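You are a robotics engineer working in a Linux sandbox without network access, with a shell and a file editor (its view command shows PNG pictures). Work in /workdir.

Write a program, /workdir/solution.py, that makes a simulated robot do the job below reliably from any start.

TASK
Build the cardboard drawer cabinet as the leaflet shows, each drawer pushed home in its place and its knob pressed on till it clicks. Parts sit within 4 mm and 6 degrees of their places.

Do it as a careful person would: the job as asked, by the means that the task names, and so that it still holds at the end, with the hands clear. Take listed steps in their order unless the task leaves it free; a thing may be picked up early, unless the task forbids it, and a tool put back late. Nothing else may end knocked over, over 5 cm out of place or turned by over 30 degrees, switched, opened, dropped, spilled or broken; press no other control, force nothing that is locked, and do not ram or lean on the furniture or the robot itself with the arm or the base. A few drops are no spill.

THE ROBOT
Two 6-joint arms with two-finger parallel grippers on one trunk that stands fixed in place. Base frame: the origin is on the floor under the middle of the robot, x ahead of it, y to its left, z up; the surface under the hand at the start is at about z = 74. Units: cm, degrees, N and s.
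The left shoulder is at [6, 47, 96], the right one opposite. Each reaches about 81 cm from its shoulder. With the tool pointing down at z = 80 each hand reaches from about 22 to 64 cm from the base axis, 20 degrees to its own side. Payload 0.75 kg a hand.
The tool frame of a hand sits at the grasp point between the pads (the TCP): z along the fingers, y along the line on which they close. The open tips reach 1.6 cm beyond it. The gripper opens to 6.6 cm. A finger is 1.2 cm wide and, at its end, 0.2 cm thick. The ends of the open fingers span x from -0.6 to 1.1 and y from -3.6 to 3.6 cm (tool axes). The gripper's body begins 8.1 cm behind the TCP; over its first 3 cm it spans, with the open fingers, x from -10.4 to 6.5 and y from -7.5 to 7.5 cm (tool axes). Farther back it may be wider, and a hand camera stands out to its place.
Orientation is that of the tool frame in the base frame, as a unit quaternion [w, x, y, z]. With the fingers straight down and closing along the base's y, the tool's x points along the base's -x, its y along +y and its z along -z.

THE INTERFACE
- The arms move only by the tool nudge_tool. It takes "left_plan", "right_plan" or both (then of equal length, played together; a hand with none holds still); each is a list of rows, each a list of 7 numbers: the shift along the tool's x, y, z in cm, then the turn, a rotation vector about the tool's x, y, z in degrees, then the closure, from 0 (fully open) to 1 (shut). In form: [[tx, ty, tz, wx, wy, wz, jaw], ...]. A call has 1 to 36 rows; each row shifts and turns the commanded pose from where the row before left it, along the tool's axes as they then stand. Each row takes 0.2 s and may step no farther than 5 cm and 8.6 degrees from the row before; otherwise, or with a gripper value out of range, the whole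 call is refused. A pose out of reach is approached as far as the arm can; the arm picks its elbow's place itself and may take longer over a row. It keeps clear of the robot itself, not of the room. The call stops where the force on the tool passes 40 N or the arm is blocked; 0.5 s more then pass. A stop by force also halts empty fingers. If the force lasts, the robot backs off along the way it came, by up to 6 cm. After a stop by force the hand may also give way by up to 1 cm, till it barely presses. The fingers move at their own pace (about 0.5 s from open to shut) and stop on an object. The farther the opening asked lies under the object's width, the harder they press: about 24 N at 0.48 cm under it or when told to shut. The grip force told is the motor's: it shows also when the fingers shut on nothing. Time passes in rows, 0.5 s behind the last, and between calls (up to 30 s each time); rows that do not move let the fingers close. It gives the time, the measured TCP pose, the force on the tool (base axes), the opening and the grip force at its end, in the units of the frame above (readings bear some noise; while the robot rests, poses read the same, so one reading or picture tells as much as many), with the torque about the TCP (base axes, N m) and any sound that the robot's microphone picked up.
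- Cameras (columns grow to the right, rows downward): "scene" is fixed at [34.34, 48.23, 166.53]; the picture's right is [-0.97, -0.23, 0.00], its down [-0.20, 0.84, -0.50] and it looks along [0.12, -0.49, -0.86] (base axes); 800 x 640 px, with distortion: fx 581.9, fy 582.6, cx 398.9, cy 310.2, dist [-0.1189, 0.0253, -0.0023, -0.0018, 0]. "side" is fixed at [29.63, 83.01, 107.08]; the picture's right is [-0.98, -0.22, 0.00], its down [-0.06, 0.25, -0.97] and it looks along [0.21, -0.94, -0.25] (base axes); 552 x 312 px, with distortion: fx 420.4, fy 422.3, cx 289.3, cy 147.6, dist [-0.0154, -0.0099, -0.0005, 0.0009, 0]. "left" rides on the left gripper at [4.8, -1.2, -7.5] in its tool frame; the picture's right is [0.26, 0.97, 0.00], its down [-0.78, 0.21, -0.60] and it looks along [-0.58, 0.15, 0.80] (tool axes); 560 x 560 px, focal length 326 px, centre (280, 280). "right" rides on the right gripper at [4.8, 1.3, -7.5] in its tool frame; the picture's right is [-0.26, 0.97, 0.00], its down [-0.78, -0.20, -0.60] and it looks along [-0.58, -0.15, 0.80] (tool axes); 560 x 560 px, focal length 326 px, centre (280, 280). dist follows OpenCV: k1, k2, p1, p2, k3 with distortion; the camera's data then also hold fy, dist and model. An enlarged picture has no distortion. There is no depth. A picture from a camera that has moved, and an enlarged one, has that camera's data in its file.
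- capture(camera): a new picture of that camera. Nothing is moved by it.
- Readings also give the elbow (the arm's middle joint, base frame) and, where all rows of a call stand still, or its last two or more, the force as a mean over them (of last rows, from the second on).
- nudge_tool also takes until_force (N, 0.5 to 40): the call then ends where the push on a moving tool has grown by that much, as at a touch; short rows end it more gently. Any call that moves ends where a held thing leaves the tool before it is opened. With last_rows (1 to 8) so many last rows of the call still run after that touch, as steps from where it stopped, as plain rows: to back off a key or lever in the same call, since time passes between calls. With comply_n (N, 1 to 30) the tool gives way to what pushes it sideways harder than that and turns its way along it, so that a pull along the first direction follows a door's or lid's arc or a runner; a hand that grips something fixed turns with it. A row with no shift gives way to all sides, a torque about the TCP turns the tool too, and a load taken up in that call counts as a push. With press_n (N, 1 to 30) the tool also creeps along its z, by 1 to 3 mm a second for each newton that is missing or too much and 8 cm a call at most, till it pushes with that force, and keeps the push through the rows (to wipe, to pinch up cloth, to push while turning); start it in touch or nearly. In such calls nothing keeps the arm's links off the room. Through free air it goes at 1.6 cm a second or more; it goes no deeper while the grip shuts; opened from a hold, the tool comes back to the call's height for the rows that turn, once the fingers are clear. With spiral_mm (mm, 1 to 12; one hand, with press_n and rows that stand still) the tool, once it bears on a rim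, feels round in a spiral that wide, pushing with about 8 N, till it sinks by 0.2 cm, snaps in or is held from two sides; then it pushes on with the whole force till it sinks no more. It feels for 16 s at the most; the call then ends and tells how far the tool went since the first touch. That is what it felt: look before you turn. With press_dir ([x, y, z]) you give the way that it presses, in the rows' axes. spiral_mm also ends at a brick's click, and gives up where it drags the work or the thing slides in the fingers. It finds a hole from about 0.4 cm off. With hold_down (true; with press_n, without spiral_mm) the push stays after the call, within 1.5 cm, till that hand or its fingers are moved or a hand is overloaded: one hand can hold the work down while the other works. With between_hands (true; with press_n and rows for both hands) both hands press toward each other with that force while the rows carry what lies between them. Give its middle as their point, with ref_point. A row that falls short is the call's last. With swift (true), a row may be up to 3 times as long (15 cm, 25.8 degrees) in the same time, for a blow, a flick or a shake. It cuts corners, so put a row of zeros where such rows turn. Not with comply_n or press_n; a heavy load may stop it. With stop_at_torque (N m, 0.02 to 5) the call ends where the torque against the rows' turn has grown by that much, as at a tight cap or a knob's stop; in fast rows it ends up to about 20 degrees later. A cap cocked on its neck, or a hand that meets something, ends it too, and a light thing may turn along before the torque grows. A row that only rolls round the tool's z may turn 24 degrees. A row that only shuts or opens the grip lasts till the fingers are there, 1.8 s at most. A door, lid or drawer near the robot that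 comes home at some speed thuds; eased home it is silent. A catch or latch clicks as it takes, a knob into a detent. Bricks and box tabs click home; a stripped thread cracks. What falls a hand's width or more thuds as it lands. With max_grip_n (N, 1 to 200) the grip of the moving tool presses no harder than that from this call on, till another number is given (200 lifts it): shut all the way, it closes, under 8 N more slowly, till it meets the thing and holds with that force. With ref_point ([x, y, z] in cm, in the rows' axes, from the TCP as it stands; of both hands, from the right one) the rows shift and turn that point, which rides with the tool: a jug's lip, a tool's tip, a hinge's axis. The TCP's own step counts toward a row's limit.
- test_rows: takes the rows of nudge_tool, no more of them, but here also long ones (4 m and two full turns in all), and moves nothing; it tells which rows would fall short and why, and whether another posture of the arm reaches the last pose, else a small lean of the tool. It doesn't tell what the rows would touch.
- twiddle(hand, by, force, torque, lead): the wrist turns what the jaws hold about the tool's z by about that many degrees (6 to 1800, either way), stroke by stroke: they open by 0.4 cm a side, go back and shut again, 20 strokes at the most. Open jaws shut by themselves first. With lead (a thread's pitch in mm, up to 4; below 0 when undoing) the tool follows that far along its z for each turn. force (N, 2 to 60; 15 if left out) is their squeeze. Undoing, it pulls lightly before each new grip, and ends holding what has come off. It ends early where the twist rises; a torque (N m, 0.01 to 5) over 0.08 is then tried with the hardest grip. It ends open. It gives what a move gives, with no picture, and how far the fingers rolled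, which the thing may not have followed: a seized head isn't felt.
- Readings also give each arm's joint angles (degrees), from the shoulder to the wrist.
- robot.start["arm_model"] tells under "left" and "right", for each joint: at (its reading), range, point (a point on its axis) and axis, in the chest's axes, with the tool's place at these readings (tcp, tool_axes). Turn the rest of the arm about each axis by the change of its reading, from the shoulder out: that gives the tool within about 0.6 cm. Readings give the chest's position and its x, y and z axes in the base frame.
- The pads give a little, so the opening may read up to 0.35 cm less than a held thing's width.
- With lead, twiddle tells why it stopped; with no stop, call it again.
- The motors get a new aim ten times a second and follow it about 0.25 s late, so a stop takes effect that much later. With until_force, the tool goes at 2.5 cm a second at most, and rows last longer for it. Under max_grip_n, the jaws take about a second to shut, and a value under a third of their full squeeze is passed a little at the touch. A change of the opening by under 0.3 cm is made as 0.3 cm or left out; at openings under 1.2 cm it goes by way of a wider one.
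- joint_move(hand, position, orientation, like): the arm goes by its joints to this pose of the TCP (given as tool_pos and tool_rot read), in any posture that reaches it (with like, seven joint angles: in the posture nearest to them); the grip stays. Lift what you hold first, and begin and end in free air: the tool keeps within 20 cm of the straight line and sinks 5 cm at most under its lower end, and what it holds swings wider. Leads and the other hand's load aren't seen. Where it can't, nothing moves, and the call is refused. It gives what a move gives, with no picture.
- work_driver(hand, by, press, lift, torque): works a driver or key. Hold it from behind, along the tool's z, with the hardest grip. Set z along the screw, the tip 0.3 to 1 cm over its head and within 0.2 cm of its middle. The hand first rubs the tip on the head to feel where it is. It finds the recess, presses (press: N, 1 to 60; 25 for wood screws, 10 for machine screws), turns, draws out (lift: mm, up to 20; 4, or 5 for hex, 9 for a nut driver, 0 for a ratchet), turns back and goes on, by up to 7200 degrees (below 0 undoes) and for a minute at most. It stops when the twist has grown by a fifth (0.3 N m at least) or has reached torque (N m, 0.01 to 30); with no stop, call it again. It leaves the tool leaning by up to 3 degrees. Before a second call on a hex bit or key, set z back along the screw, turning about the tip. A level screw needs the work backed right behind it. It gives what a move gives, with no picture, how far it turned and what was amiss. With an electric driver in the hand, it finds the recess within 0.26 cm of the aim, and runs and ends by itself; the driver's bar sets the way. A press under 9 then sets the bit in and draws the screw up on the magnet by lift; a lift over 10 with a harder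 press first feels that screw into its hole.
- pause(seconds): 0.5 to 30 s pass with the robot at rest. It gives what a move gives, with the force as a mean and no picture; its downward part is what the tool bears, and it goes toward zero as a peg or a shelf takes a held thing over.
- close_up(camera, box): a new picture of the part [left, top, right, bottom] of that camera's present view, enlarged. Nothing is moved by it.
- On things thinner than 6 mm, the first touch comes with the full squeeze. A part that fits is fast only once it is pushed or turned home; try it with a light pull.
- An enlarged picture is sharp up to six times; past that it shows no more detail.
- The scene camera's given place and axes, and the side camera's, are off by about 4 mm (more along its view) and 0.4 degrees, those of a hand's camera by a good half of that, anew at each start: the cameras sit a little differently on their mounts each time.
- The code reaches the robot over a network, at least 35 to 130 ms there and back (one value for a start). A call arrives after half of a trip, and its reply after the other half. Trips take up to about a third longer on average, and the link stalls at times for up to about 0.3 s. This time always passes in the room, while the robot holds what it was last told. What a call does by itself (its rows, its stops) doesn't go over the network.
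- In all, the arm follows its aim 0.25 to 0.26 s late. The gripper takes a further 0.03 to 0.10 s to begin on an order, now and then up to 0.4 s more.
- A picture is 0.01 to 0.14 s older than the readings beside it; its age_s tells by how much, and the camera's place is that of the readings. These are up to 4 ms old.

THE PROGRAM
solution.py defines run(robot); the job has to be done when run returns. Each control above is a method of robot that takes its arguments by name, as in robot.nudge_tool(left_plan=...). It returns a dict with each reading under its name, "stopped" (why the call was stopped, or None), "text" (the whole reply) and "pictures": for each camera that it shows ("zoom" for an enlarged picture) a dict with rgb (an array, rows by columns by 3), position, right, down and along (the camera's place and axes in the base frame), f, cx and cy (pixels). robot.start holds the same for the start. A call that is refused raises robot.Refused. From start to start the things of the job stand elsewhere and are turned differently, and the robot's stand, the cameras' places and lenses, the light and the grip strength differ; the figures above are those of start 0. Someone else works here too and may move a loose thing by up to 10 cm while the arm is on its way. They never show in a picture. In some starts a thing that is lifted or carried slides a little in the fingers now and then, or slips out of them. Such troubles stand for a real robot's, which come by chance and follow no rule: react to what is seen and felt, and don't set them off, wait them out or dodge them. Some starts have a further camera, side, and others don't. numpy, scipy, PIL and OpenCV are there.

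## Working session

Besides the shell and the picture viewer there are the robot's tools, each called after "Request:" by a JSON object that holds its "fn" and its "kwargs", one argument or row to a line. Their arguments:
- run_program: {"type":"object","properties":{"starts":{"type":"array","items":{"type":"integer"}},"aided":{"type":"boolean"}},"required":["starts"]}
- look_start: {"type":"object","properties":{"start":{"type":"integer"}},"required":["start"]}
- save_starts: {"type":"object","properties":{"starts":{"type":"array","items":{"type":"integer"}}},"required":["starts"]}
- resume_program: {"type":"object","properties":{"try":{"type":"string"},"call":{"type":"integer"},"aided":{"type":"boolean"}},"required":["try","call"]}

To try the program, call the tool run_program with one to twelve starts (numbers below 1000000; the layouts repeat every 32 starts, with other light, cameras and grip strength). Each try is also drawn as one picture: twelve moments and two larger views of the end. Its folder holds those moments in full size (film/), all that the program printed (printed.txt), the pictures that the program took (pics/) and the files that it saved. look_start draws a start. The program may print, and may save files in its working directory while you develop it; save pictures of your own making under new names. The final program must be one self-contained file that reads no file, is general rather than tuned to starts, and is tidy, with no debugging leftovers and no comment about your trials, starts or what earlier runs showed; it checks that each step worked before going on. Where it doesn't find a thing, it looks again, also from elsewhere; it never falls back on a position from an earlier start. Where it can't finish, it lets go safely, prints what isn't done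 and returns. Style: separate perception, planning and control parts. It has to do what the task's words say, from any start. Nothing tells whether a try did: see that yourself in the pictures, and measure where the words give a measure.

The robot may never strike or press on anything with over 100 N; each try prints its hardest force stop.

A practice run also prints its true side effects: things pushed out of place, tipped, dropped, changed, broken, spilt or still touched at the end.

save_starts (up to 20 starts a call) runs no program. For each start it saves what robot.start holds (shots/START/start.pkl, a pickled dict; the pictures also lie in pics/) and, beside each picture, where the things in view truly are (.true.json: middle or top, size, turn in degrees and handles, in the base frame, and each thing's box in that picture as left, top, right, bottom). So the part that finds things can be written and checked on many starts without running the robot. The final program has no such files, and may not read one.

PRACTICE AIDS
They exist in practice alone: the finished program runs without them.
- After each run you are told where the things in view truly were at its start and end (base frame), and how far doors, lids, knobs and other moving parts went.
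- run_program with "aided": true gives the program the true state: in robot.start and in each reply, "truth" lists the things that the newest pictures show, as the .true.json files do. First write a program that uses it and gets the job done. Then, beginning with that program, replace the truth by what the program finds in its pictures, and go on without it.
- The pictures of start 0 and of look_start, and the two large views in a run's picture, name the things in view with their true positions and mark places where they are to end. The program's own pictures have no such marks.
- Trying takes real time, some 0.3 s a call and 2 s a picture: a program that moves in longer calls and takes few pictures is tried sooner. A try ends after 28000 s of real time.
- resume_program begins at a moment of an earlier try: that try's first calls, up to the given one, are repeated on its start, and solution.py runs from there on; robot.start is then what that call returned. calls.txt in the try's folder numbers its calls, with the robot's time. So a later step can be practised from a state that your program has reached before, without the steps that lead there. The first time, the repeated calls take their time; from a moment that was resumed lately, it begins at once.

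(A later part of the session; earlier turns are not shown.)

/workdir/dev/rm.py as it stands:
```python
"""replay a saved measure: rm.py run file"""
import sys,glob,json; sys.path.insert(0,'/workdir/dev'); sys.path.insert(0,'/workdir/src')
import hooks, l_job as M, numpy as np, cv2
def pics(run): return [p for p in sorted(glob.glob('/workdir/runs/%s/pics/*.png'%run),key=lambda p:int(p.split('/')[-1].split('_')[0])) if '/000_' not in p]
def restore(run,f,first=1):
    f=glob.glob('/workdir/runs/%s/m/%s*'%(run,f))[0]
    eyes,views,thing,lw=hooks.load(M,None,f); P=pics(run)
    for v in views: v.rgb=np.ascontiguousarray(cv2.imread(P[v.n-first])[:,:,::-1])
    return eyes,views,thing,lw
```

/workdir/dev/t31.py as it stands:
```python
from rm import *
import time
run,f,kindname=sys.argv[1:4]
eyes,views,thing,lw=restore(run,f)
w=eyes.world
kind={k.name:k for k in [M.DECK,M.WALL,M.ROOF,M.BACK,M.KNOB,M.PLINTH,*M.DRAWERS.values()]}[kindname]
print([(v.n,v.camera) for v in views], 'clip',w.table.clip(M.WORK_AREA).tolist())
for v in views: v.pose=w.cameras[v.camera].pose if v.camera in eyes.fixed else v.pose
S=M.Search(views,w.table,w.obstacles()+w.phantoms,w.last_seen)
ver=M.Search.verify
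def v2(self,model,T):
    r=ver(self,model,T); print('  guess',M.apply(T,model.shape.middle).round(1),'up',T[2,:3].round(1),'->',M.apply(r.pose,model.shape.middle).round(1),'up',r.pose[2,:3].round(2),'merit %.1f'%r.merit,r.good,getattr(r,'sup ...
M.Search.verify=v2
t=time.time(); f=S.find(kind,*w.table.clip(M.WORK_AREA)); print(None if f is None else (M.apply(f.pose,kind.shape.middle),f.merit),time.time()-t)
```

```bash
cd /workdir; cat src/g_planner.py
```

```text
from e2_eyes import *  # dev

# =============================================================================
# Planning, part 1: free space, postures and paths
# Joint angles here are the true ones.
# =============================================================================

PLATFORM_FRONT, PLATFORM_TOP, FARTHEST = 16.5, 83.5, 78.0
TRAVEL_MARGIN, MOTOR_END, MOTOR_ROOM = 2.0, np.array([-9.2, 0, -11.0]), 4.3


class Room:
    """What an arm has to keep clear of: shapes, the table, the robot's own stand and the room's wall."""

    def __init__(self, obstacles, table, floor=TRAY_TOP, margin=0.0):
        self.obstacles = [(shape, inverse(T), apply(T, shape.middle)) for shape, T in obstacles]
        self.table, self.floor, self.margin = table, floor, margin

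    def clearance(self, balls):
        """For each set of balls its least distance from everything, as far as the travel margin."""
        centres, radii = balls[..., :3].reshape(-1, 3), balls[..., 3].ravel() + self.margin
        free = np.full(len(radii), TRAVEL_MARGIN)
        if self.table is not None:
            x, y, z = centres.T
            fixed = [z - self.floor, y - self.table.right, FARTHEST - x, np.maximum(x - PLATFORM_FRONT, z - PLATFORM_TOP)]
            free = np.minimum(free, np.min(fixed, axis=0) - radii)
        low, high = centres.min(0), centres.max(0)
        for shape, back, middle in self.obstacles:
            if np.linalg.norm(middle - middle.clip(low, high)) < shape.radius + radii.max() + TRAVEL_MARGIN:
                local = apply(back, centres)
                near = np.flatnonzero(np.maximum(local - shape.high, shape.low - local).max(1) - radii < free)
                if len(near):
                    free[near] = np.minimum(free[near], shape.clearance(local[near]) - radii[near])
        return free.reshape(balls.shape[:-1]).min(-1)


def placed_balls(poses, balls):
    centres = np.einsum("mij,nj->mni", poses[:, :3, :3], balls[:, :3]) + poses[:, None, :3, 3]
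    return np.concatenate([centres, np.broadcast_to(balls[:, 3:], (*centres.shape[:2], 1))], axis=2)


def arm_balls(hand, angles, opening, load=()):
    """For each posture the balls round the hand, the forearm and the load's points (tool axes)."""
    poses, joints, _ = hand.arm.kinematics.chain(np.atleast_2d(angles))
    own = np.vstack([hand_balls(hand.side, round(opening, 1)), np.pad(np.reshape(load, (-1, 3)), ((0, 0), (0, 1)))])
    forearm = joints[:, 2, None] + np.linspace(0, 0.85, 6)[:, None] * (joints[:, 3] - joints[:, 2])[:, None]
    return np.concatenate([placed_balls(poses, own), np.pad(forearm, ((0, 0), (0, 0), (0, 1)), constant_values=3.8)], axis=1)


def swept_balls(side, poses, opening):
    """The hand's balls along straight lines between tool poses of one orientation."""
    places = np.concatenate([np.linspace(a, b, 2 + int(np.linalg.norm(b - a) / 0.8)) for a, b in itertools.pairwise(poses[:, :3, 3])])
    steps = np.repeat(poses[:1], len(places), axis=0)
    steps[:, :3, 3] = places
    return placed_balls(steps, hand_balls(side, round(opening, 1)))


def strain(hand, angles):
    """How awkward postures are: near a joint's end, with a straight wrist or with much roll; inf where impossible."""
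    reading = angles - hand.parent.offsets
    slack = np.minimum(reading - JOINT_LOW, JOINT_HIGH - reading) / DEG
    cost = (np.maximum(1 - slack / 18, 0) ** 2).sum(-1) + np.maximum(2 - np.abs(reading[..., 4]) / (11 * DEG), 0) ** 2
    cost += 0.4 * (reading[..., 3] / (90 * DEG)) ** 2 + 0.1 * (reading[..., 5] / (90 * DEG)) ** 2 + 0.2 * (reading[..., 4] < 0)
    for barred in hand.barred:
        cost = np.where(np.abs(angles - barred).max(-1) < 7 * DEG, np.inf, cost)
    return np.where(np.nan_to_num(slack.min(-1), nan=-1) > 0, cost, np.inf)


def postures(hand, poses):
    """For ways of a few tool poses each (..., k, 4, 4): the angles at each pose, and the way's strain.
    The robot keeps the gripper's motor well away from its stand."""
    angles = np.stack([hand.arm.kinematics.solve(poses, flipped) for flipped in (False, True)])
    jumps = np.nan_to_num(np.abs(np.diff(angles, axis=-2))).max((-1, -2), initial=0) > 60 * DEG
    motor = poses[..., :3, :3] @ MOTOR_END + poses[..., :3, 3]
    cramped = np.maximum(motor[..., 0] - PLATFORM_FRONT, motor[..., 2] - PLATFORM_TOP).min(-1) < MOTOR_ROOM
    costs = np.where(jumps | cramped, np.inf, strain(hand, angles).max(-1))
    return np.where((costs[0] <= costs[1])[..., None, None], angles[0], angles[1]), costs.min(0)


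def grow_path(start, goal, passable, detours):
    """Postures that join the start to the goal: from both a tree grows toward the detours until they meet. None if they don't."""
    def distance(a, b):
        return np.linalg.norm((a - b) * [1, 1, 0.8, 0.4, 0.5, 0.3])

    trees = [[start]], [[goal]]
    for n, q in enumerate(detours):
        branch = min(trees[n % 2], key=lambda branch: distance(branch[-1], q))
        q = q + (branch[-1] - q) * max(1 - 25 * DEG / max(distance(branch[-1], q), DEG), 0)
        if passable(branch[-1], q):
            trees[n % 2].append(branch + [q])
            for other in sorted(trees[1 - n % 2], key=lambda other: distance(other[-1], q))[:2]:
                if passable(q, other[-1]):
                    return (branch + [q] + other[::-1])[:: -1 if n % 2 else 1]
    return None


def find_path(hand, room, start, goal, opening, load, margin):
    """Postures after the start that lead to the goal on straight joint moves; None if there is no such path.
    It keeps the margin from everything, except near ends that have less."""
    kinematics = hand.arm.kinematics
    ends = kinematics.tool([start, goal])
    at_ends = room.clearance(arm_balls(hand, [start, goal], opening, load))

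    def is_free(angles):
        away = np.linalg.norm(kinematics.tool(angles)[:, None, :3, 3] - ends[:, :3, 3], axis=2)
        needed = np.minimum(margin, (at_ends - 0.25 + 0.09 * margin * np.maximum(away - 1.5, 0)).min(1))
        return np.all(room.clearance(arm_balls(hand, angles, opening, load)) >= needed)

    def passable(a, b):
        angles = np.linspace(a, b, 2 + int((np.abs(b - a) * [55, 55, 45, 20, 25, 12]).sum() / 1.6))
        return is_free(angles[::-7]) and is_free(angles)

    def detours():
        """Postures for the start's side and the goal's by turns: first plain ways out, then ever wilder ones."""
        rng = np.random.default_rng(0)
        for back, up in ((0, 4), (4, 2), (0, 9), (4, 8), (9, 3), (9, 9), (3, 16)):
            for T, q in zip(ends, (start, goal)):
                out = kinematics.nearest(lifted(T @ shift(z=-back), (0, 0, up)), q)
                yield out if np.all((out > JOINT_LOW) & (out < JOINT_HIGH)) else q - 1.5 * up * DEG * np.eye(6)[1]
        for scatter in np.linspace(0.3, 2.0, 500):
            q = start + rng.uniform() * (goal - start) + scatter * DEG * (rng.normal(size=6) * [20, 14, 18, 20, 24, 25] - [0, 18, 0, 0, 0, 0])
            q = np.clip(q, JOINT_LOW + 3 * DEG, JOINT_HIGH - 3 * DEG)
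            if kinematics.tool(q)[0, 3] < max(*ends[:, 0, 3], 54) + 3:
                yield q

    path = [start, goal] if passable(start, goal) else grow_path(start, goal, passable, detours())
    if path is None:
        return None
    shortened = [0]
    while shortened[-1] < len(path) - 1:
        last = shortened[-1]
        shortened.append(next(n for n in range(len(path) - 1, last, -1) if n == last + 1 or passable(path[last], path[n])))
    return [path[n] for n in shortened[1:]]


# =============================================================================
# Planning, part 2: which hand takes a part how, and by which route it gets to its place
# =============================================================================

HOVER, HANDOVER_COST, REGRASP_COST = 5.0, 4.0, 6.0
LIFTING_REACH = 52.0  # with the wrist farther out, the shoulder can hardly lift the plinth


@dataclass(eq=False)
class Stroke:
    """A hand's straight way to a grasp on a part that is at a pose, with the joint angles at the way's points."""

    hand: Hand
    grasp: Grasp
    part: np.ndarray
    angles: np.ndarray
    cost: float
    entry: list = None
    lift: float = 0.0


@dataclass(eq=False)
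class Step:
    """One move of a route: "pick", "hand over" (with the giver's stroke first), "put down" or "fit"."""

    action: str
    strokes: list

    @property
    def cost(self):
        return sum(stroke.cost for stroke in self.strokes)


def cheapest(options):
    """Of several series of strokes, each with its best first, the best stroke of all; None if there is none."""
    return min(filter(None, (next(strokes, None) for strokes in options)), key=lambda stroke: stroke.cost, default=None)


def tightness(clearance):
    return math.inf if clearance < 0.05 else 2.0 * max(1 - clearance / 0.7, 0) ** 2


def lift_for(kind, T, obstacles):
    """How far a part has to go straight up to be clear of its neighbours."""
    points = apply(T, kind.points)
    tops = [points[:, 2].min() + 2.0]
    for shape, other in obstacles:
        corners = apply(other, shape.vertices)
        if np.linalg.norm(points[:, None, :2] - corners[::1 + len(corners) // 40, :2], axis=2).min() < 4.5:
            tops.append(corners[:, 2].max())
    return min(max(tops) - points[:, 2].min() + 1.5, 7.5)


def picks(hand, kind, T, obstacles, table, grasps=None, give=0.0):
    """The strokes by which the hand can take up a part that rests at T, the least strained first. It may brush other things by give."""
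    grasps = grasps or kind.grasps
    lift = lift_for(kind, T, obstacles)
    at = T @ np.array([grasp.pose for grasp in grasps])
    ways = np.stack([at @ shift(z=-HOVER), at, shift(z=lift) @ at], axis=1)
    angles, costs = postures(hand, ways)
    costs += [grasp.cost for grasp in grasps]
    if kind is PLINTH:
        costs += (np.fmax(hand.arm.kinematics.stretch(angles[:, 1]) - LIFTING_REACH, 0) / 3) ** 2
    floor = min(apply(T, kind.shape.vertices)[:, 2].min(), TRAY_TOP) - 0.1
    room, own = Room(obstacles, table, floor, -give), Room([(kind.shape, T)], None)
    for i in np.argsort(costs)[: np.isfinite(costs).sum()]:
        if placed_balls(at[i : i + 1], hand_balls(hand.side, 1.0))[0, :, 2].min() < floor - give:
            continue
        coming, going = swept_balls(hand.side, ways[i, :2], grasps[i].opening), swept_balls(hand.side, ways[i, 1:], grasps[i].width)
        clearance = room.clearance(np.concatenate([coming, going])).min()
        if clearance > 0.05 and own.clearance(coming).min() > -0.07 and room.clearance(arm_balls(hand, angles[i], 1.0)[:, -6:]).min() > 0:
            yield Stroke(hand, grasps[i], T, angles[i], costs[i] + tightness(clearance), lift=lift)


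def fittings(hand, place, base, obstacles, table, grasps=None):
    """The strokes by which the hand can bring a part into its place on a host at base, the least strained first."""
    kind = place.kind
    options = list(itertools.product(range(len(place.entries)), kind.symmetries if grasps else kind.symmetries[:1], grasps or kind.grasps))
    at = np.array([place.pose @ S @ grasp.pose for _, S, grasp in options])
    shifts = np.array([[pose(point) for point in entry] for entry in place.entries])[[n for n, _, _ in options]]
    ways = base @ shifts @ at[:, None]
    ways = np.concatenate([ways, ways[:, -1:] @ shift(z=-HOVER)], axis=1)
    angles, costs = postures(hand, ways)
    costs += [grasp.cost + 0.7 * n for n, _, grasp in options]
    room = Room(obstacles, table, TRAY_TOP - 0.2)
    for i in np.argsort(costs)[: np.isfinite(costs).sum()]:
        n, S, grasp = options[i]
        clearance = room.clearance(swept_balls(hand.side, ways[i, -2:], grasp.opening)).min()
        if clearance > 0.05:
            clearance = min(clearance, room.clearance(swept_balls(hand.side, ways[i, :-1], grasp.width)).min())
        if clearance > 0.05 and room.clearance(arm_balls(hand, angles[i], 1.0)[:, -6:]).min() > 0:
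            for S, twin in [(S, grasp)] if grasps else kind.twins[grasp]:
                yield Stroke(hand, twin, place.pose @ S, angles[i], costs[i] + tightness(clearance), entry=place.entries[n])


def touched(things, balls):
    return [thing for thing in things if Room([(thing.kind.shape, thing.pose)], None).clearance(balls) < 0.1]


def in_the_way_in(things, place, base):
    """Those of the things that a part would brush on its way into its place on a host at base."""
    return touched(things, np.pad(apply(base, place.sweep), ((0, 0), (0, 1)), constant_values=0.7))


@functools.cache
def turns_in_air():
    ups = [v for v in itertools.product((-1, 0, 1), repeat=3) if any(v)]
    tipped = [inverse(frame((0, 0, 0), up, np.cross(up, (0.3, 0.5, 0.8)))) for up in ups]
    return np.array([turn(Z, yaw) @ T for T in tipped for yaw in range(0, 360, 24)])


@functools.lru_cache(maxsize=4000)
def link_costs(kind, grasp):
    """Rough costs of getting from a grasp to each of the kind's grasps: in the air, and by way of the table."""
    relative = inverse(grasp.pose) @ kind.grasp_poses
    apart = np.degrees(np.arccos(relative[:, 2, 2].clip(-1, 1)))
    in_air = np.where(apart > 50, HANDOVER_COST + ((apart - 115) / 70) ** 2, np.inf)
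    giver = Room([(hand_shape(round(opening, 1)), np.eye(4)) for opening in (grasp.width, grasp.opening)] + [(CAMERA_SHAPE, np.eye(4))], None)
    for opening in {other.opening for other in kind.grasps}:
        same = np.flatnonzero(np.isfinite(in_air) & [other.opening == opening for other in kind.grasps])
        if len(same):
            clearances = giver.clearance(placed_balls(relative[same], hand_balls("right", round(opening - 0.7, 1))))
            in_air[same] += [tightness(c / 2) for c in clearances]
    by_table = np.full(len(relative), np.inf)
    for rest in kind.rests:
        first, second = np.degrees(np.arccos(-(rest @ grasp.pose)[2, 2].clip(-1, 1))), np.degrees(np.arccos(-(rest @ kind.grasp_poses)[:, 2, 2].clip(-1, 1)))
        if first < 76 and is_steady(kind, rest):
            by_table = np.minimum(by_table, np.where(second < 76, REGRASP_COST + (first / 50) ** 2 + (second / 50) ** 2, np.inf))
    return in_air + kind.grasp_costs, by_table + kind.grasp_costs


def is_steady(kind, rest):
    """Whether a part can be left like that: not a panel on its edge, and not the back where it can't be pinched."""
    return kind is not BACK and (kind is not WALL or abs(rest[2, 0]) > 0.9)


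def eyes_round(target, distance, azimuths, elevations):
    return np.array([target + distance * (direction(a) * math.cos(e * DEG) + Z * math.sin(e * DEG)) for a in azimuths for e in elevations])


def share_shown(shape, T, eye, bodies):
    """How much of the shape shows from the eye past the bodies, as a share of the square round it."""
    middle = apply(T, shape.middle)
    sight = frame(middle, middle - eye, -Z + 0.01 * X)
    rays = apply(sight, np.mgrid[-1:1:16j, -1:1:16j, 0:0:1j].reshape(3, -1).T * shape.radius) - eye
    reach = shape.cast(apply(inverse(T), eye), rays @ T[:3, :3])[0]
< truncated lines 282-292 >
...ds[1 - self.hands.index(hand)]

    def path(self, hand, goal, opening):
        """A path from where the hand is, with what it holds, past everything else."""
        other = self.other(hand)
        room = Room(self.world.obstacles([hand.load]) + other.bodies(), self.world.table)
        paths = (find_path(hand, room, hand.angles, goal, opening, hand.load_points, margin) for margin in (TRAVEL_MARGIN - 0.1, 0.8))
        return next(filter(None, paths), None)

    @functools.cache
    def parking(self, hand):
        """A posture that leaves the table to the other arm and hides the least of it from the scene camera."""
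        outward, eye = 1 if hand.side == "left" else -1, self.world.lenses["scene"].given[:3, 3]
        rays = np.mgrid[28:66:14j, -56:46:36j, 77:77:1j].reshape(3, -1).T - eye
        options = DEG * np.array([[outward * waist, -38, 116, 0, 82, 0] for waist in (10, -5, 30, -25, 50, -45, 75)])
        cameras = [(Shape([box((-6, 6), (-6, 6), (-8, 3), DARK)]), view.given) for name, view in self.world.lenses.items() if name not in self.world.hands]
        options = options[Room(cameras, Table()).clearance(arm_balls(hand, options, FULL_OPENING)) > TRAVEL_MARGIN - 0.1]
        hiding = [hidden(rays, [(shape, shift(*-eye) @ T) for shape, T in hand.arm.kinematics.bodies(q, FULL_OPENING)]).mean() for q in options]
        return options[np.argmin(hiding + 0.003 * np.arange(len(options)))]

    def easiest(self, hand, angles, costs, room, opening):
        """The least costly of the postures that is free, or None."""
        costs, load = costs + 0.3 * np.nan_to_num(np.abs(angles - hand.angles).max(1)), hand.load_points
        for i in np.argsort(costs)[: min(np.isfinite(costs).sum(), 600)]:
            if room.clearance(arm_balls(hand, angles[i], opening, load))[0] > TRAVEL_MARGIN - 0.1:
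                return angles[i]
        return None

    def facing(self, hand, target, eyes):
        """Postures and their strain, eye by eye, in which the hand's camera sees the target above the fingers."""
        cameras = [frame(eye, target - eye, -Z + 0.01 * X) @ turn(Z, roll) @ turn(X, -17) for eye in eyes for roll in range(0, 360, 20)]
        angles, costs = postures(hand, (np.array(cameras) @ inverse(self.world.mounts[hand.side]))[:, None])
        return angles[:, 0], costs.reshape(len(eyes), -1)

    def viewpoint(self, hand, target, distance, azimuths=range(0, 360, 30), elevations=(50, 65, 80)):
        angles, costs = self.facing(hand, target, eyes_round(target, distance, azimuths, elevations))
        return self.easiest(hand, angles, costs.ravel(), Room(self.world.obstacles(), self.world.table), FULL_OPENING)

    def watching(self, hand, stroke, thing, T):
        """A free posture from which the hand sees much of a part at T while the other hand makes its stroke; None if there is none."""
        working = [stroke.hand.arm.kinematics.bodies(q, stroke.grasp.opening) for q in stroke.angles]
        obstacles, target = self.world.obstacles([thing]), apply(T, thing.shape.middle)
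        camera = self.world.cameras[hand.side].pose
        eyes = np.vstack([*(eyes_round(target, near + 0.9 * thing.shape.radius, range(0, 360, 20), (18, 32, 48)) for near in (17, 24)), camera[:3, 3]])
        angles, costs = self.facing(hand, target, eyes)
        ahead = apply(inverse(camera @ turn(X, 17)), target)
        angles[-1], costs[-1] = hand.angles, np.inf
        if unit(ahead)[2] > math.cos(16 * DEG) and ahead[2] < 36:
            costs[-1, -1] = -0.3
        shown = np.array([np.isfinite(row).any() and share_shown(thing.shape, T, eye, obstacles + working[-2]) for eye, row in zip(eyes, costs)], float)
        shown /= np.linalg.norm(eyes - target, axis=1)
        costs += np.where(shown > 0, -5 * np.sqrt(shown / max(shown.max(), 1e-9)), np.inf)[:, None]
        room = Room(obstacles + [body for bodies in working for body in bodies] + [(thing.shape, shift(z=6) @ T)], self.world.table, margin=1.0)
        return self.easiest(hand, angles, costs.ravel(), room, FULL_OPENING)

    def holding(self, hand, roof, point):
        """A stroke by which the hand can bear on the roof, as near as may be to the line in which the other hand presses at a point;
        None if there is none. The hand leans mostly in its arm's plane, where the joints are strong."""
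        line, shoulder = apply(inverse(roof.pose), np.array([point, hand.arm.kinematics.shoulder]))
        holds = []
        for spot, tilt, lean, roll in itertools.product(HOLDING_SPOTS, range(-45, 46, 15), (-14, 0, 14), range(0, 360, 30)):
            across = direction(heading(spot - shoulder) + 90)
            T = frame(spot, rotation(across * tilt * DEG) @ -Z, across) @ turn(X, lean) @ turn(Z, roll) @ pose(-FINGERTIP)
            cost = (tilt / 60) ** 2 + abs(lean) / 14 + 0.05 * (spot[0] - line[0]) ** 2 + 2.5 * (spot[1] > 0)
            holds.append(Grasp(lifted(T, 0.5 * abs(T[2, 0]) * Z), 0.0, 0.0, cost))
        room = Room(self.other(hand).bodies(), None, margin=0.7)
        clearances = room.clearance(placed_balls(roof.pose @ np.array([hold.pose for hold in holds]), hand_balls(hand.side, 0.0)))
        holds = [replace(hold, cost=hold.cost + 3 * tightness(clearance / 2.5)) for hold, clearance in zip(holds, clearances)]
        options = picks(hand, ROOF, roof.pose, self.world.obstacles([roof]), self.world.table, holds)
        options = (option for option in options if room.clearance(arm_balls(hand, option.angles[:2], 0.0)).min() > 0.3)
        return next((option for option in itertools.islice(options, 4) if self.path(hand, option.angles[0], 0.0)), None)

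    def showing(self, hand, camera):
        """A free posture in which the hand shows the telling side of its load to a fixed camera; None if there is none."""
        thing, eye = hand.load, self.world.cameras[camera].pose[:3, 3]
        spots = [(x, y, z) for x in (38, 48) for y in (-12, 2, 16) for z in (100, 108)]
        parts = np.concatenate([pose(spot) @ turns_in_air() @ pose(-thing.shape.middle) for spot in spots])
        facing = np.einsum("ni,ni->n", parts[:, :3, :3] @ thing.kind.telling, unit(eye - parts[:, :3, 3]))
        parts, facing = parts[facing > 0.55], facing[facing > 0.55]
        angles, costs = postures(hand, (parts @ inverse(thing.local))[:, None])
        for i in np.flatnonzero(np.isfinite(costs)):
            links = hand.arm.kinematics.bodies(angles[i, 0], hand.arm.opening)[1:3]
            costs[i] += 4 * hidden(apply(parts[i], thing.shape.vertices[:8]) - eye, [(shape, shift(*-eye) @ T) for shape, T in links]).mean() - facing[i]
        return self.easiest(hand, angles[:, 0], costs, Room(self.world.obstacles([thing]), self.world.table), hand.arm.opening)

    def handover(self, kind, giver, given, taker, taken, obstacles):
        """The best meeting of both hands in the air, or None."""
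        table = self.world.table
        spots = [(x, y, z) for x in (36, 44, 52) for y in (-6, 6) for z in (93, 101)]
        parts = np.concatenate([pose(spot) @ turns_in_air() @ pose(-kind.shape.middle) for spot in spots])
        costs = np.array([0.04 * (z - 93) + 0.5 * (not table.is_bare(np.array([[x, y]]))[0]) for x, y, z in spots]).repeat(len(turns_in_air()))
        sides = []
        for hand, grasp in ((giver, given), (taker, taken)):
            wrists = (parts @ grasp.pose @ shift(z=-HAND_LENGTH))[:, :3, 3]
            costs = costs + np.where((np.linalg.norm(wrists - hand.arm.kinematics.shoulder, axis=1) < 60) & (wrists[:, 2] > 88), 0, np.inf)
        parts, costs = parts[np.isfinite(costs)], costs[np.isfinite(costs)]
        for hand, grasp in ((giver, given), (taker, taken)):
            at = parts @ grasp.pose
            ways = np.stack([at @ shift(z=-HOVER - 1), at], axis=1)
            angles, strains = postures(hand, ways)
            sides.append((hand, grasp, angles, ways, strains))
            costs = costs + strains
        rooms = Room(obstacles, None, margin=1.0), Room([], table)
        for i in np.argsort(costs)[: min(np.isfinite(costs).sum(), 20)]:
            clearances = []
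            for (hand, grasp, angles, ways, _), (other, held, across, _, _) in (sides, sides[::-1]):
                facing = Room(other.arm.kinematics.bodies(across[i, 1], held.width), None)
                load = apply(inverse(grasp.pose), kind.points)
                clearances += [room.clearance(arm_balls(hand, angles[i], grasp.opening, load)).min() - 1.2 for room in rooms]
                clearances.append(facing.clearance(swept_balls(hand.side, ways[i], grasp.opening)).min())
                clearances.append(facing.clearance(arm_balls(hand, angles[i], grasp.width)).min())
            if min(clearances) > 0.1:
                return Step("hand over", [Stroke(hand, grasp, parts[i], angles[i], costs[i] / 2) for hand, grasp, angles, _, _ in sides])
        return None

    def put_down(self, kind, giver, given, taker, taken, obstacles, steady=True):
        """The best way to leave the part on a free piece of the table for the next grasp, or None."""
        table = self.world.table
        room, reach = table.room_at(obstacles), np.linalg.norm(kind.shape.high - kind.shape.low) / 2
        rests = [rest for rest in kind.rests if (is_steady(kind, rest) or not steady) and max((rest @ grasp.pose)[2, 2] for grasp in (given, taken)) < -0.2]
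        parts = np.array([flat_pose(x, y, TABLE_TOP, yaw) @ rest for x, y in table.free_spots(room, 0.6 * reach + 1) for yaw in range(0, 360, 20) for rest in rests])
        if len(parts) == 0:
            return None
        costs = sum(postures(hand, (parts @ grasp.pose)[:, None])[1] for hand, grasp in ((giver, given), (taker, taken)))
        roomy = (i for i in np.argsort(costs)[: np.isfinite(costs).sum()] if room[table.index(apply(parts[i], kind.points))].min() > 1.2)
        for i in itertools.islice(roomy, 12):
            strokes = [next(picks(hand, kind, parts[i], obstacles, table, [grasp]), None) for hand, grasp in ((giver, given), (taker, taken))]
            if None not in strokes:
                return Step("put down", strokes)
        return None

    def route(self, thing, goals, shunned=(), most=4):
        """The cheapest steps from where the part is to the end of one of the strokes that goals(hand, grasps) gives."""
        kind, table, obstacles = thing.kind, self.world.table, self.world.obstacles([thing])
        ends = {(stroke.hand, stroke.grasp): stroke for hand in self.hands for stroke in reversed(list(goals(hand, None)))}
        queue, order, done = [], itertools.count(), set()
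        beyond = HANDOVER_COST + min((stroke.cost for stroke in ends.values()), default=math.inf)

        def penalty(grasp):
            return 3.0 * shunned.count(grasp)

        def push(cost, hold, steps, link=None):
            ahead = 0 if hold is None else min(ends[hold].cost - hold[1].cost if hold in ends else math.inf, beyond)
            if cost + ahead < math.inf and hold not in done:
                heapq.heappush(queue, (cost + ahead, next(order), cost, hold, steps, link))

        if thing.loose:
            for hand in self.hands:
                for stroke in picks(hand, kind, thing.pose, obstacles, table, give=thing.give):
                    push(stroke.cost + penalty(stroke.grasp), (hand, stroke.grasp), [Step("pick", [stroke])])
        else:
            hold = (thing.parent, replace(thing.parent.grasp, pose=inverse(thing.local)))
            ends.update({hold: replace(stroke, cost=stroke.cost + penalty(thing.parent.grasp)) for stroke in itertools.islice(goals(hold[0], [hold[1]]), 1)})
            push(0.0, hold, [])
        trials = 0
        while queue and trials < 250:
            _, _, cost, hold, steps, link = heapq.heappop(queue)
            if hold is None:
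                return steps
            if hold in done:
                continue
            if link is not None:
                trials += 1
                step = link[0](kind, *link[1], *hold, obstacles)
                if step is not None:
                    push(cost + 0.3 * step.cost + penalty(hold[1]), hold, steps + [step])
                continue
            done.add(hold)
            if hold in ends:
                push(cost + ends[hold].cost - hold[1].cost, None, steps + [Step("fit", [ends[hold]])])
            if len(steps) < most:
                in_air, by_table = link_costs(kind, hold[1])
                for i in np.flatnonzero(np.isfinite(in_air)) if kind is not PLINTH else ():
                    push(cost + in_air[i], (self.other(hold[0]), kind.grasps[i]), steps, (self.handover, hold))
                for i, hand in itertools.product(np.flatnonzero(np.isfinite(by_table)), self.hands):
                    push(cost + by_table[i], (hand, kind.grasps[i]), steps, (self.put_down, hold))
        return None

    def best_pick(self, thing, without=()):
        obstacles = self.world.obstacles([thing, *without])
        return cheapest(picks(hand, thing.kind, thing.pose, obstacles, self.world.table, give=thing.give) for hand in self.hands)

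    def hindrances(self, thing, place, grasps=None):
        """The loose parts that are in the thing's way into its place, or in the way of the hand that takes or fits it, if they leave it no other."""
        world, base = self.world, self.world.host_of(place).pose
        loose = [other for other in world.loose() if other not in (thing, world.plinth)]

        def best_fitting(thing, without=()):
            obstacles = world.obstacles([thing, *world.firm_on(thing), *without])
            return cheapest(fittings(hand, place, base, obstacles, world.table, grasps) for hand in self.hands)

        found = in_the_way_in(loose, place, base)
        for best in [best_fitting] + [self.best_pick] * thing.loose:
            if not found and best(thing) is None and (stroke := best(thing, loose)):
                found = touched(loose, arm_balls(stroke.hand, stroke.angles, stroke.grasp.opening).reshape(-1, 4))
        return found

    def aside(self, kind, hand, grasp, obstacles):
        """The best way to put a part down, or None: if it can be, not before the cabinet and not on its edge."""
        aprons = [[(apron, self.world.plinth.pose)] for apron in APRONS if self.world.built()]
        options = ((steady, apron) for steady in (True, False) for apron in [*aprons, []])
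        return next(filter(None, (self.put_down(kind, hand, grasp, hand, grasp, obstacles + apron, steady) for steady, apron in options)), None)

    def route_to_place(self, thing, place, shunned=()):
        obstacles, base = self.world.obstacles([thing]), self.world.host_of(place).pose
        return self.route(thing, lambda hand, grasps: fittings(hand, place, base, obstacles, self.world.table, grasps), shunned)

    def route_to_rest(self, thing, T, shunned=(), most=3):
        obstacles = self.world.obstacles([thing])
        return self.route(thing, lambda hand, grasps: picks(hand, thing.kind, T, obstacles, self.world.table, grasps), shunned, most)
```

```bash
cd /workdir/dev; sed -i 's/^w=eyes.world$/w=eyes.world; w.last_seen={k:(v if np.ndim(v)==2 else M.pose(v)) for k,v in w.last_seen.items()}; print("last",{k.name:M.apply(v,k.shape.middle).round(1).tolist() for k,v in w.last_seen.items()}, "phantoms",len(w.phantoms))/' t31.py; (OMP_NUM_THREADS=1 python t31.py 034_start10 088 wall 2>&1 | cut -c1-170 > /tmp/a1.txt; OMP_NUM_THREADS=1 python t31.py 034_start24 105 deck 2>&1 | cut -c1-170 > /tmp/a2.txt ) & (OMP_NUM_THREADS=1 python t31.py 034_start25 125 deck 2>&1 | cut -c1-170 > /tmp/a3.txt;  OMP_NUM_THREADS=1 python t31.py 034_start27 123 deck 2>&1 | cut -c1-170 > /tmp/a4.txt); wait; tail -n 20 /tmp/a1.txt /tmp/a2.txt; tail -n 4 /tmp/a3.txt /tmp/a4.txt
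```

```text
==> /tmp/a1.txt <==
last {'wall': [38.8, 9.6, 85.0]} phantoms 0
[(88, 'scene')] clip [[23.5, -68.0], [71.0, 51.0]]
  guess [38.   9.3 75.7] up [1. 0. 0.] -> [37.8  9.6 75.9] up [1.   0.   0.06] merit 22.9 True  
  guess [37.9  9.3 75.7] up [1. 0. 0.] -> [37.9  9.4 75.8] up [ 1.    0.01 -0.04] merit 21.0 False  
  guess [49.6 14.  74.5] up [1. 0. 0.] -> [49.4 14.2 74.5] up [0.98 0.15 0.13] merit 7.2 True  
  guess [49.4 10.  74.7] up [1. 0. 0.] -> [49.3  9.8 74.8] up [ 0.94 -0.19 -0.28] merit 10.7 True  
  guess [49.2 13.9 74.7] up [1. 0. 0.] -> [49.6 14.4 74.6] up [1.   0.01 0.06] merit 7.3 True  
  guess [38.8  9.6 78.3] up [ 0.6 -0.5  0.6] -> [38.1  8.7 78.4] up [ 0.53 -0.55  0.64] merit -1.2 False  
(array([37.75,  9.58, 75.92]), np.float64(22.89142953290738)) 0.583733320236206

==> /tmp/a2.txt <==
last {'deck': [45.4, -5.3, 87.5]} phantoms 0
[(105, 'scene')] clip [[19.0, -65.0], [71.0, 56.0]]
  guess [46.6 -3.2 82.2] up [0. 0. 1.] -> [46.6 -3.3 82.2] up [0. 0. 1.] merit 101.3 True  
  guess [46.7 -3.4 82. ] up [0. 0. 1.] -> [46.6 -3.3 82. ] up [-0. -0.  1.] merit 75.7 True  
  guess [46.4 -3.9 82.8] up [ 0.  0. -1.] -> [46.5 -3.5 82.5] up [ 0.    0.01 -1.  ] merit 4.7 False  
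  guess [46.3 -9.9 81.8] up [0. 0. 1.] -> [46.3 -9.9 81.9] up [-0. -0.  1.] merit 15.4 True  
  guess [46.   6.  88.7] up [0. 0. 1.] -> [46.1  5.2 88.8] up [-0.09  0.01  1.  ] merit -14.7 False  
  guess [46.2  4.  88.1] up [0. 0. 1.] -> [46.2  3.5 87.9] up [ 0.07 -0.01  1.  ] merit -12.3 False  
  guess [46.6  1.  82.6] up [ 0.  0. -1.] -> [46.7  1.3 82.5] up [ 0.16  0.02 -0.99] merit -11.7 False  
  guess [45.9  3.7 88.7] up [ 0.  0. -1.] -> [46.1  4.  88.5] up [-0.07 -0.01 -1.  ] merit -3.5 False  
  guess [46.   5.3 89.1] up [ 0.  0. -1.] -> [46.2  7.  88.8] up [ 0.05  0.01 -1.  ] merit -21.5 False  
  guess [ 46.  -10.1  83. ] up [ 0.  0. -1.] -> [ 46.  -10.1  83. ] up [ 0.  0. -1.] merit -42.2 False  
  guess [45.4 -5.3 83.5] up [0. 0. 1.] -> [46.4 -3.6 83. ] up [0. 0. 1.] merit 95.3 True  
  guess [46.6 -3.3 82.2] up [-0. -0.  1.] -> [46.6 -3.2 82.2] up [-0. -0.  1.] merit 74.3 True  
(array([46.6 , -3.25, 82.17]), np.float64(101.257063544336)) 2.9654757976531982
==> /tmp/a3.txt <==
  guess [42.6 -1.4 87.9] up [ 0.  0. -1.] -> [42.6 -1.4 87.9] up [ 0.  0. -1.] merit -20.2 False  
  guess [44.2 -5.1 82.8] up [0. 0. 1.] -> [45.3 -5.7 82.8] up [0.05 0.01 1.  ] merit 105.7 True  
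  guess [45.8 -6.2 82.5] up [-0.1 -0.   1. ] -> [45.8 -6.2 82.5] up [-0.06 -0.02  1.  ] merit 85.0 True  
(array([45.83, -6.21, 82.51]), np.float64(109.00785795101999)) 2.4196016788482666

==> /tmp/a4.txt <==
  guess [46.3  4.9 82.9] up [ 0.  0. -1.] -> [45.8  4.9 82.9] up [ 0.24  0.04 -0.97] merit 9.0 True  
  guess [44.8 -2.7 83.5] up [-0.  0.  1.] -> [44.9 -4.1 83.3] up [-0.01 -0.    1.  ] merit 13.8 True  
  guess [45.6  1.1 82.1] up [ 0. -0.  1.] -> [45.6  1.1 82.2] up [ 0. -0.  1.] merit 71.0 True  
(array([45.55,  1.07, 82.1 ]), np.float64(97.88595903756455)) 2.4754998683929443
```

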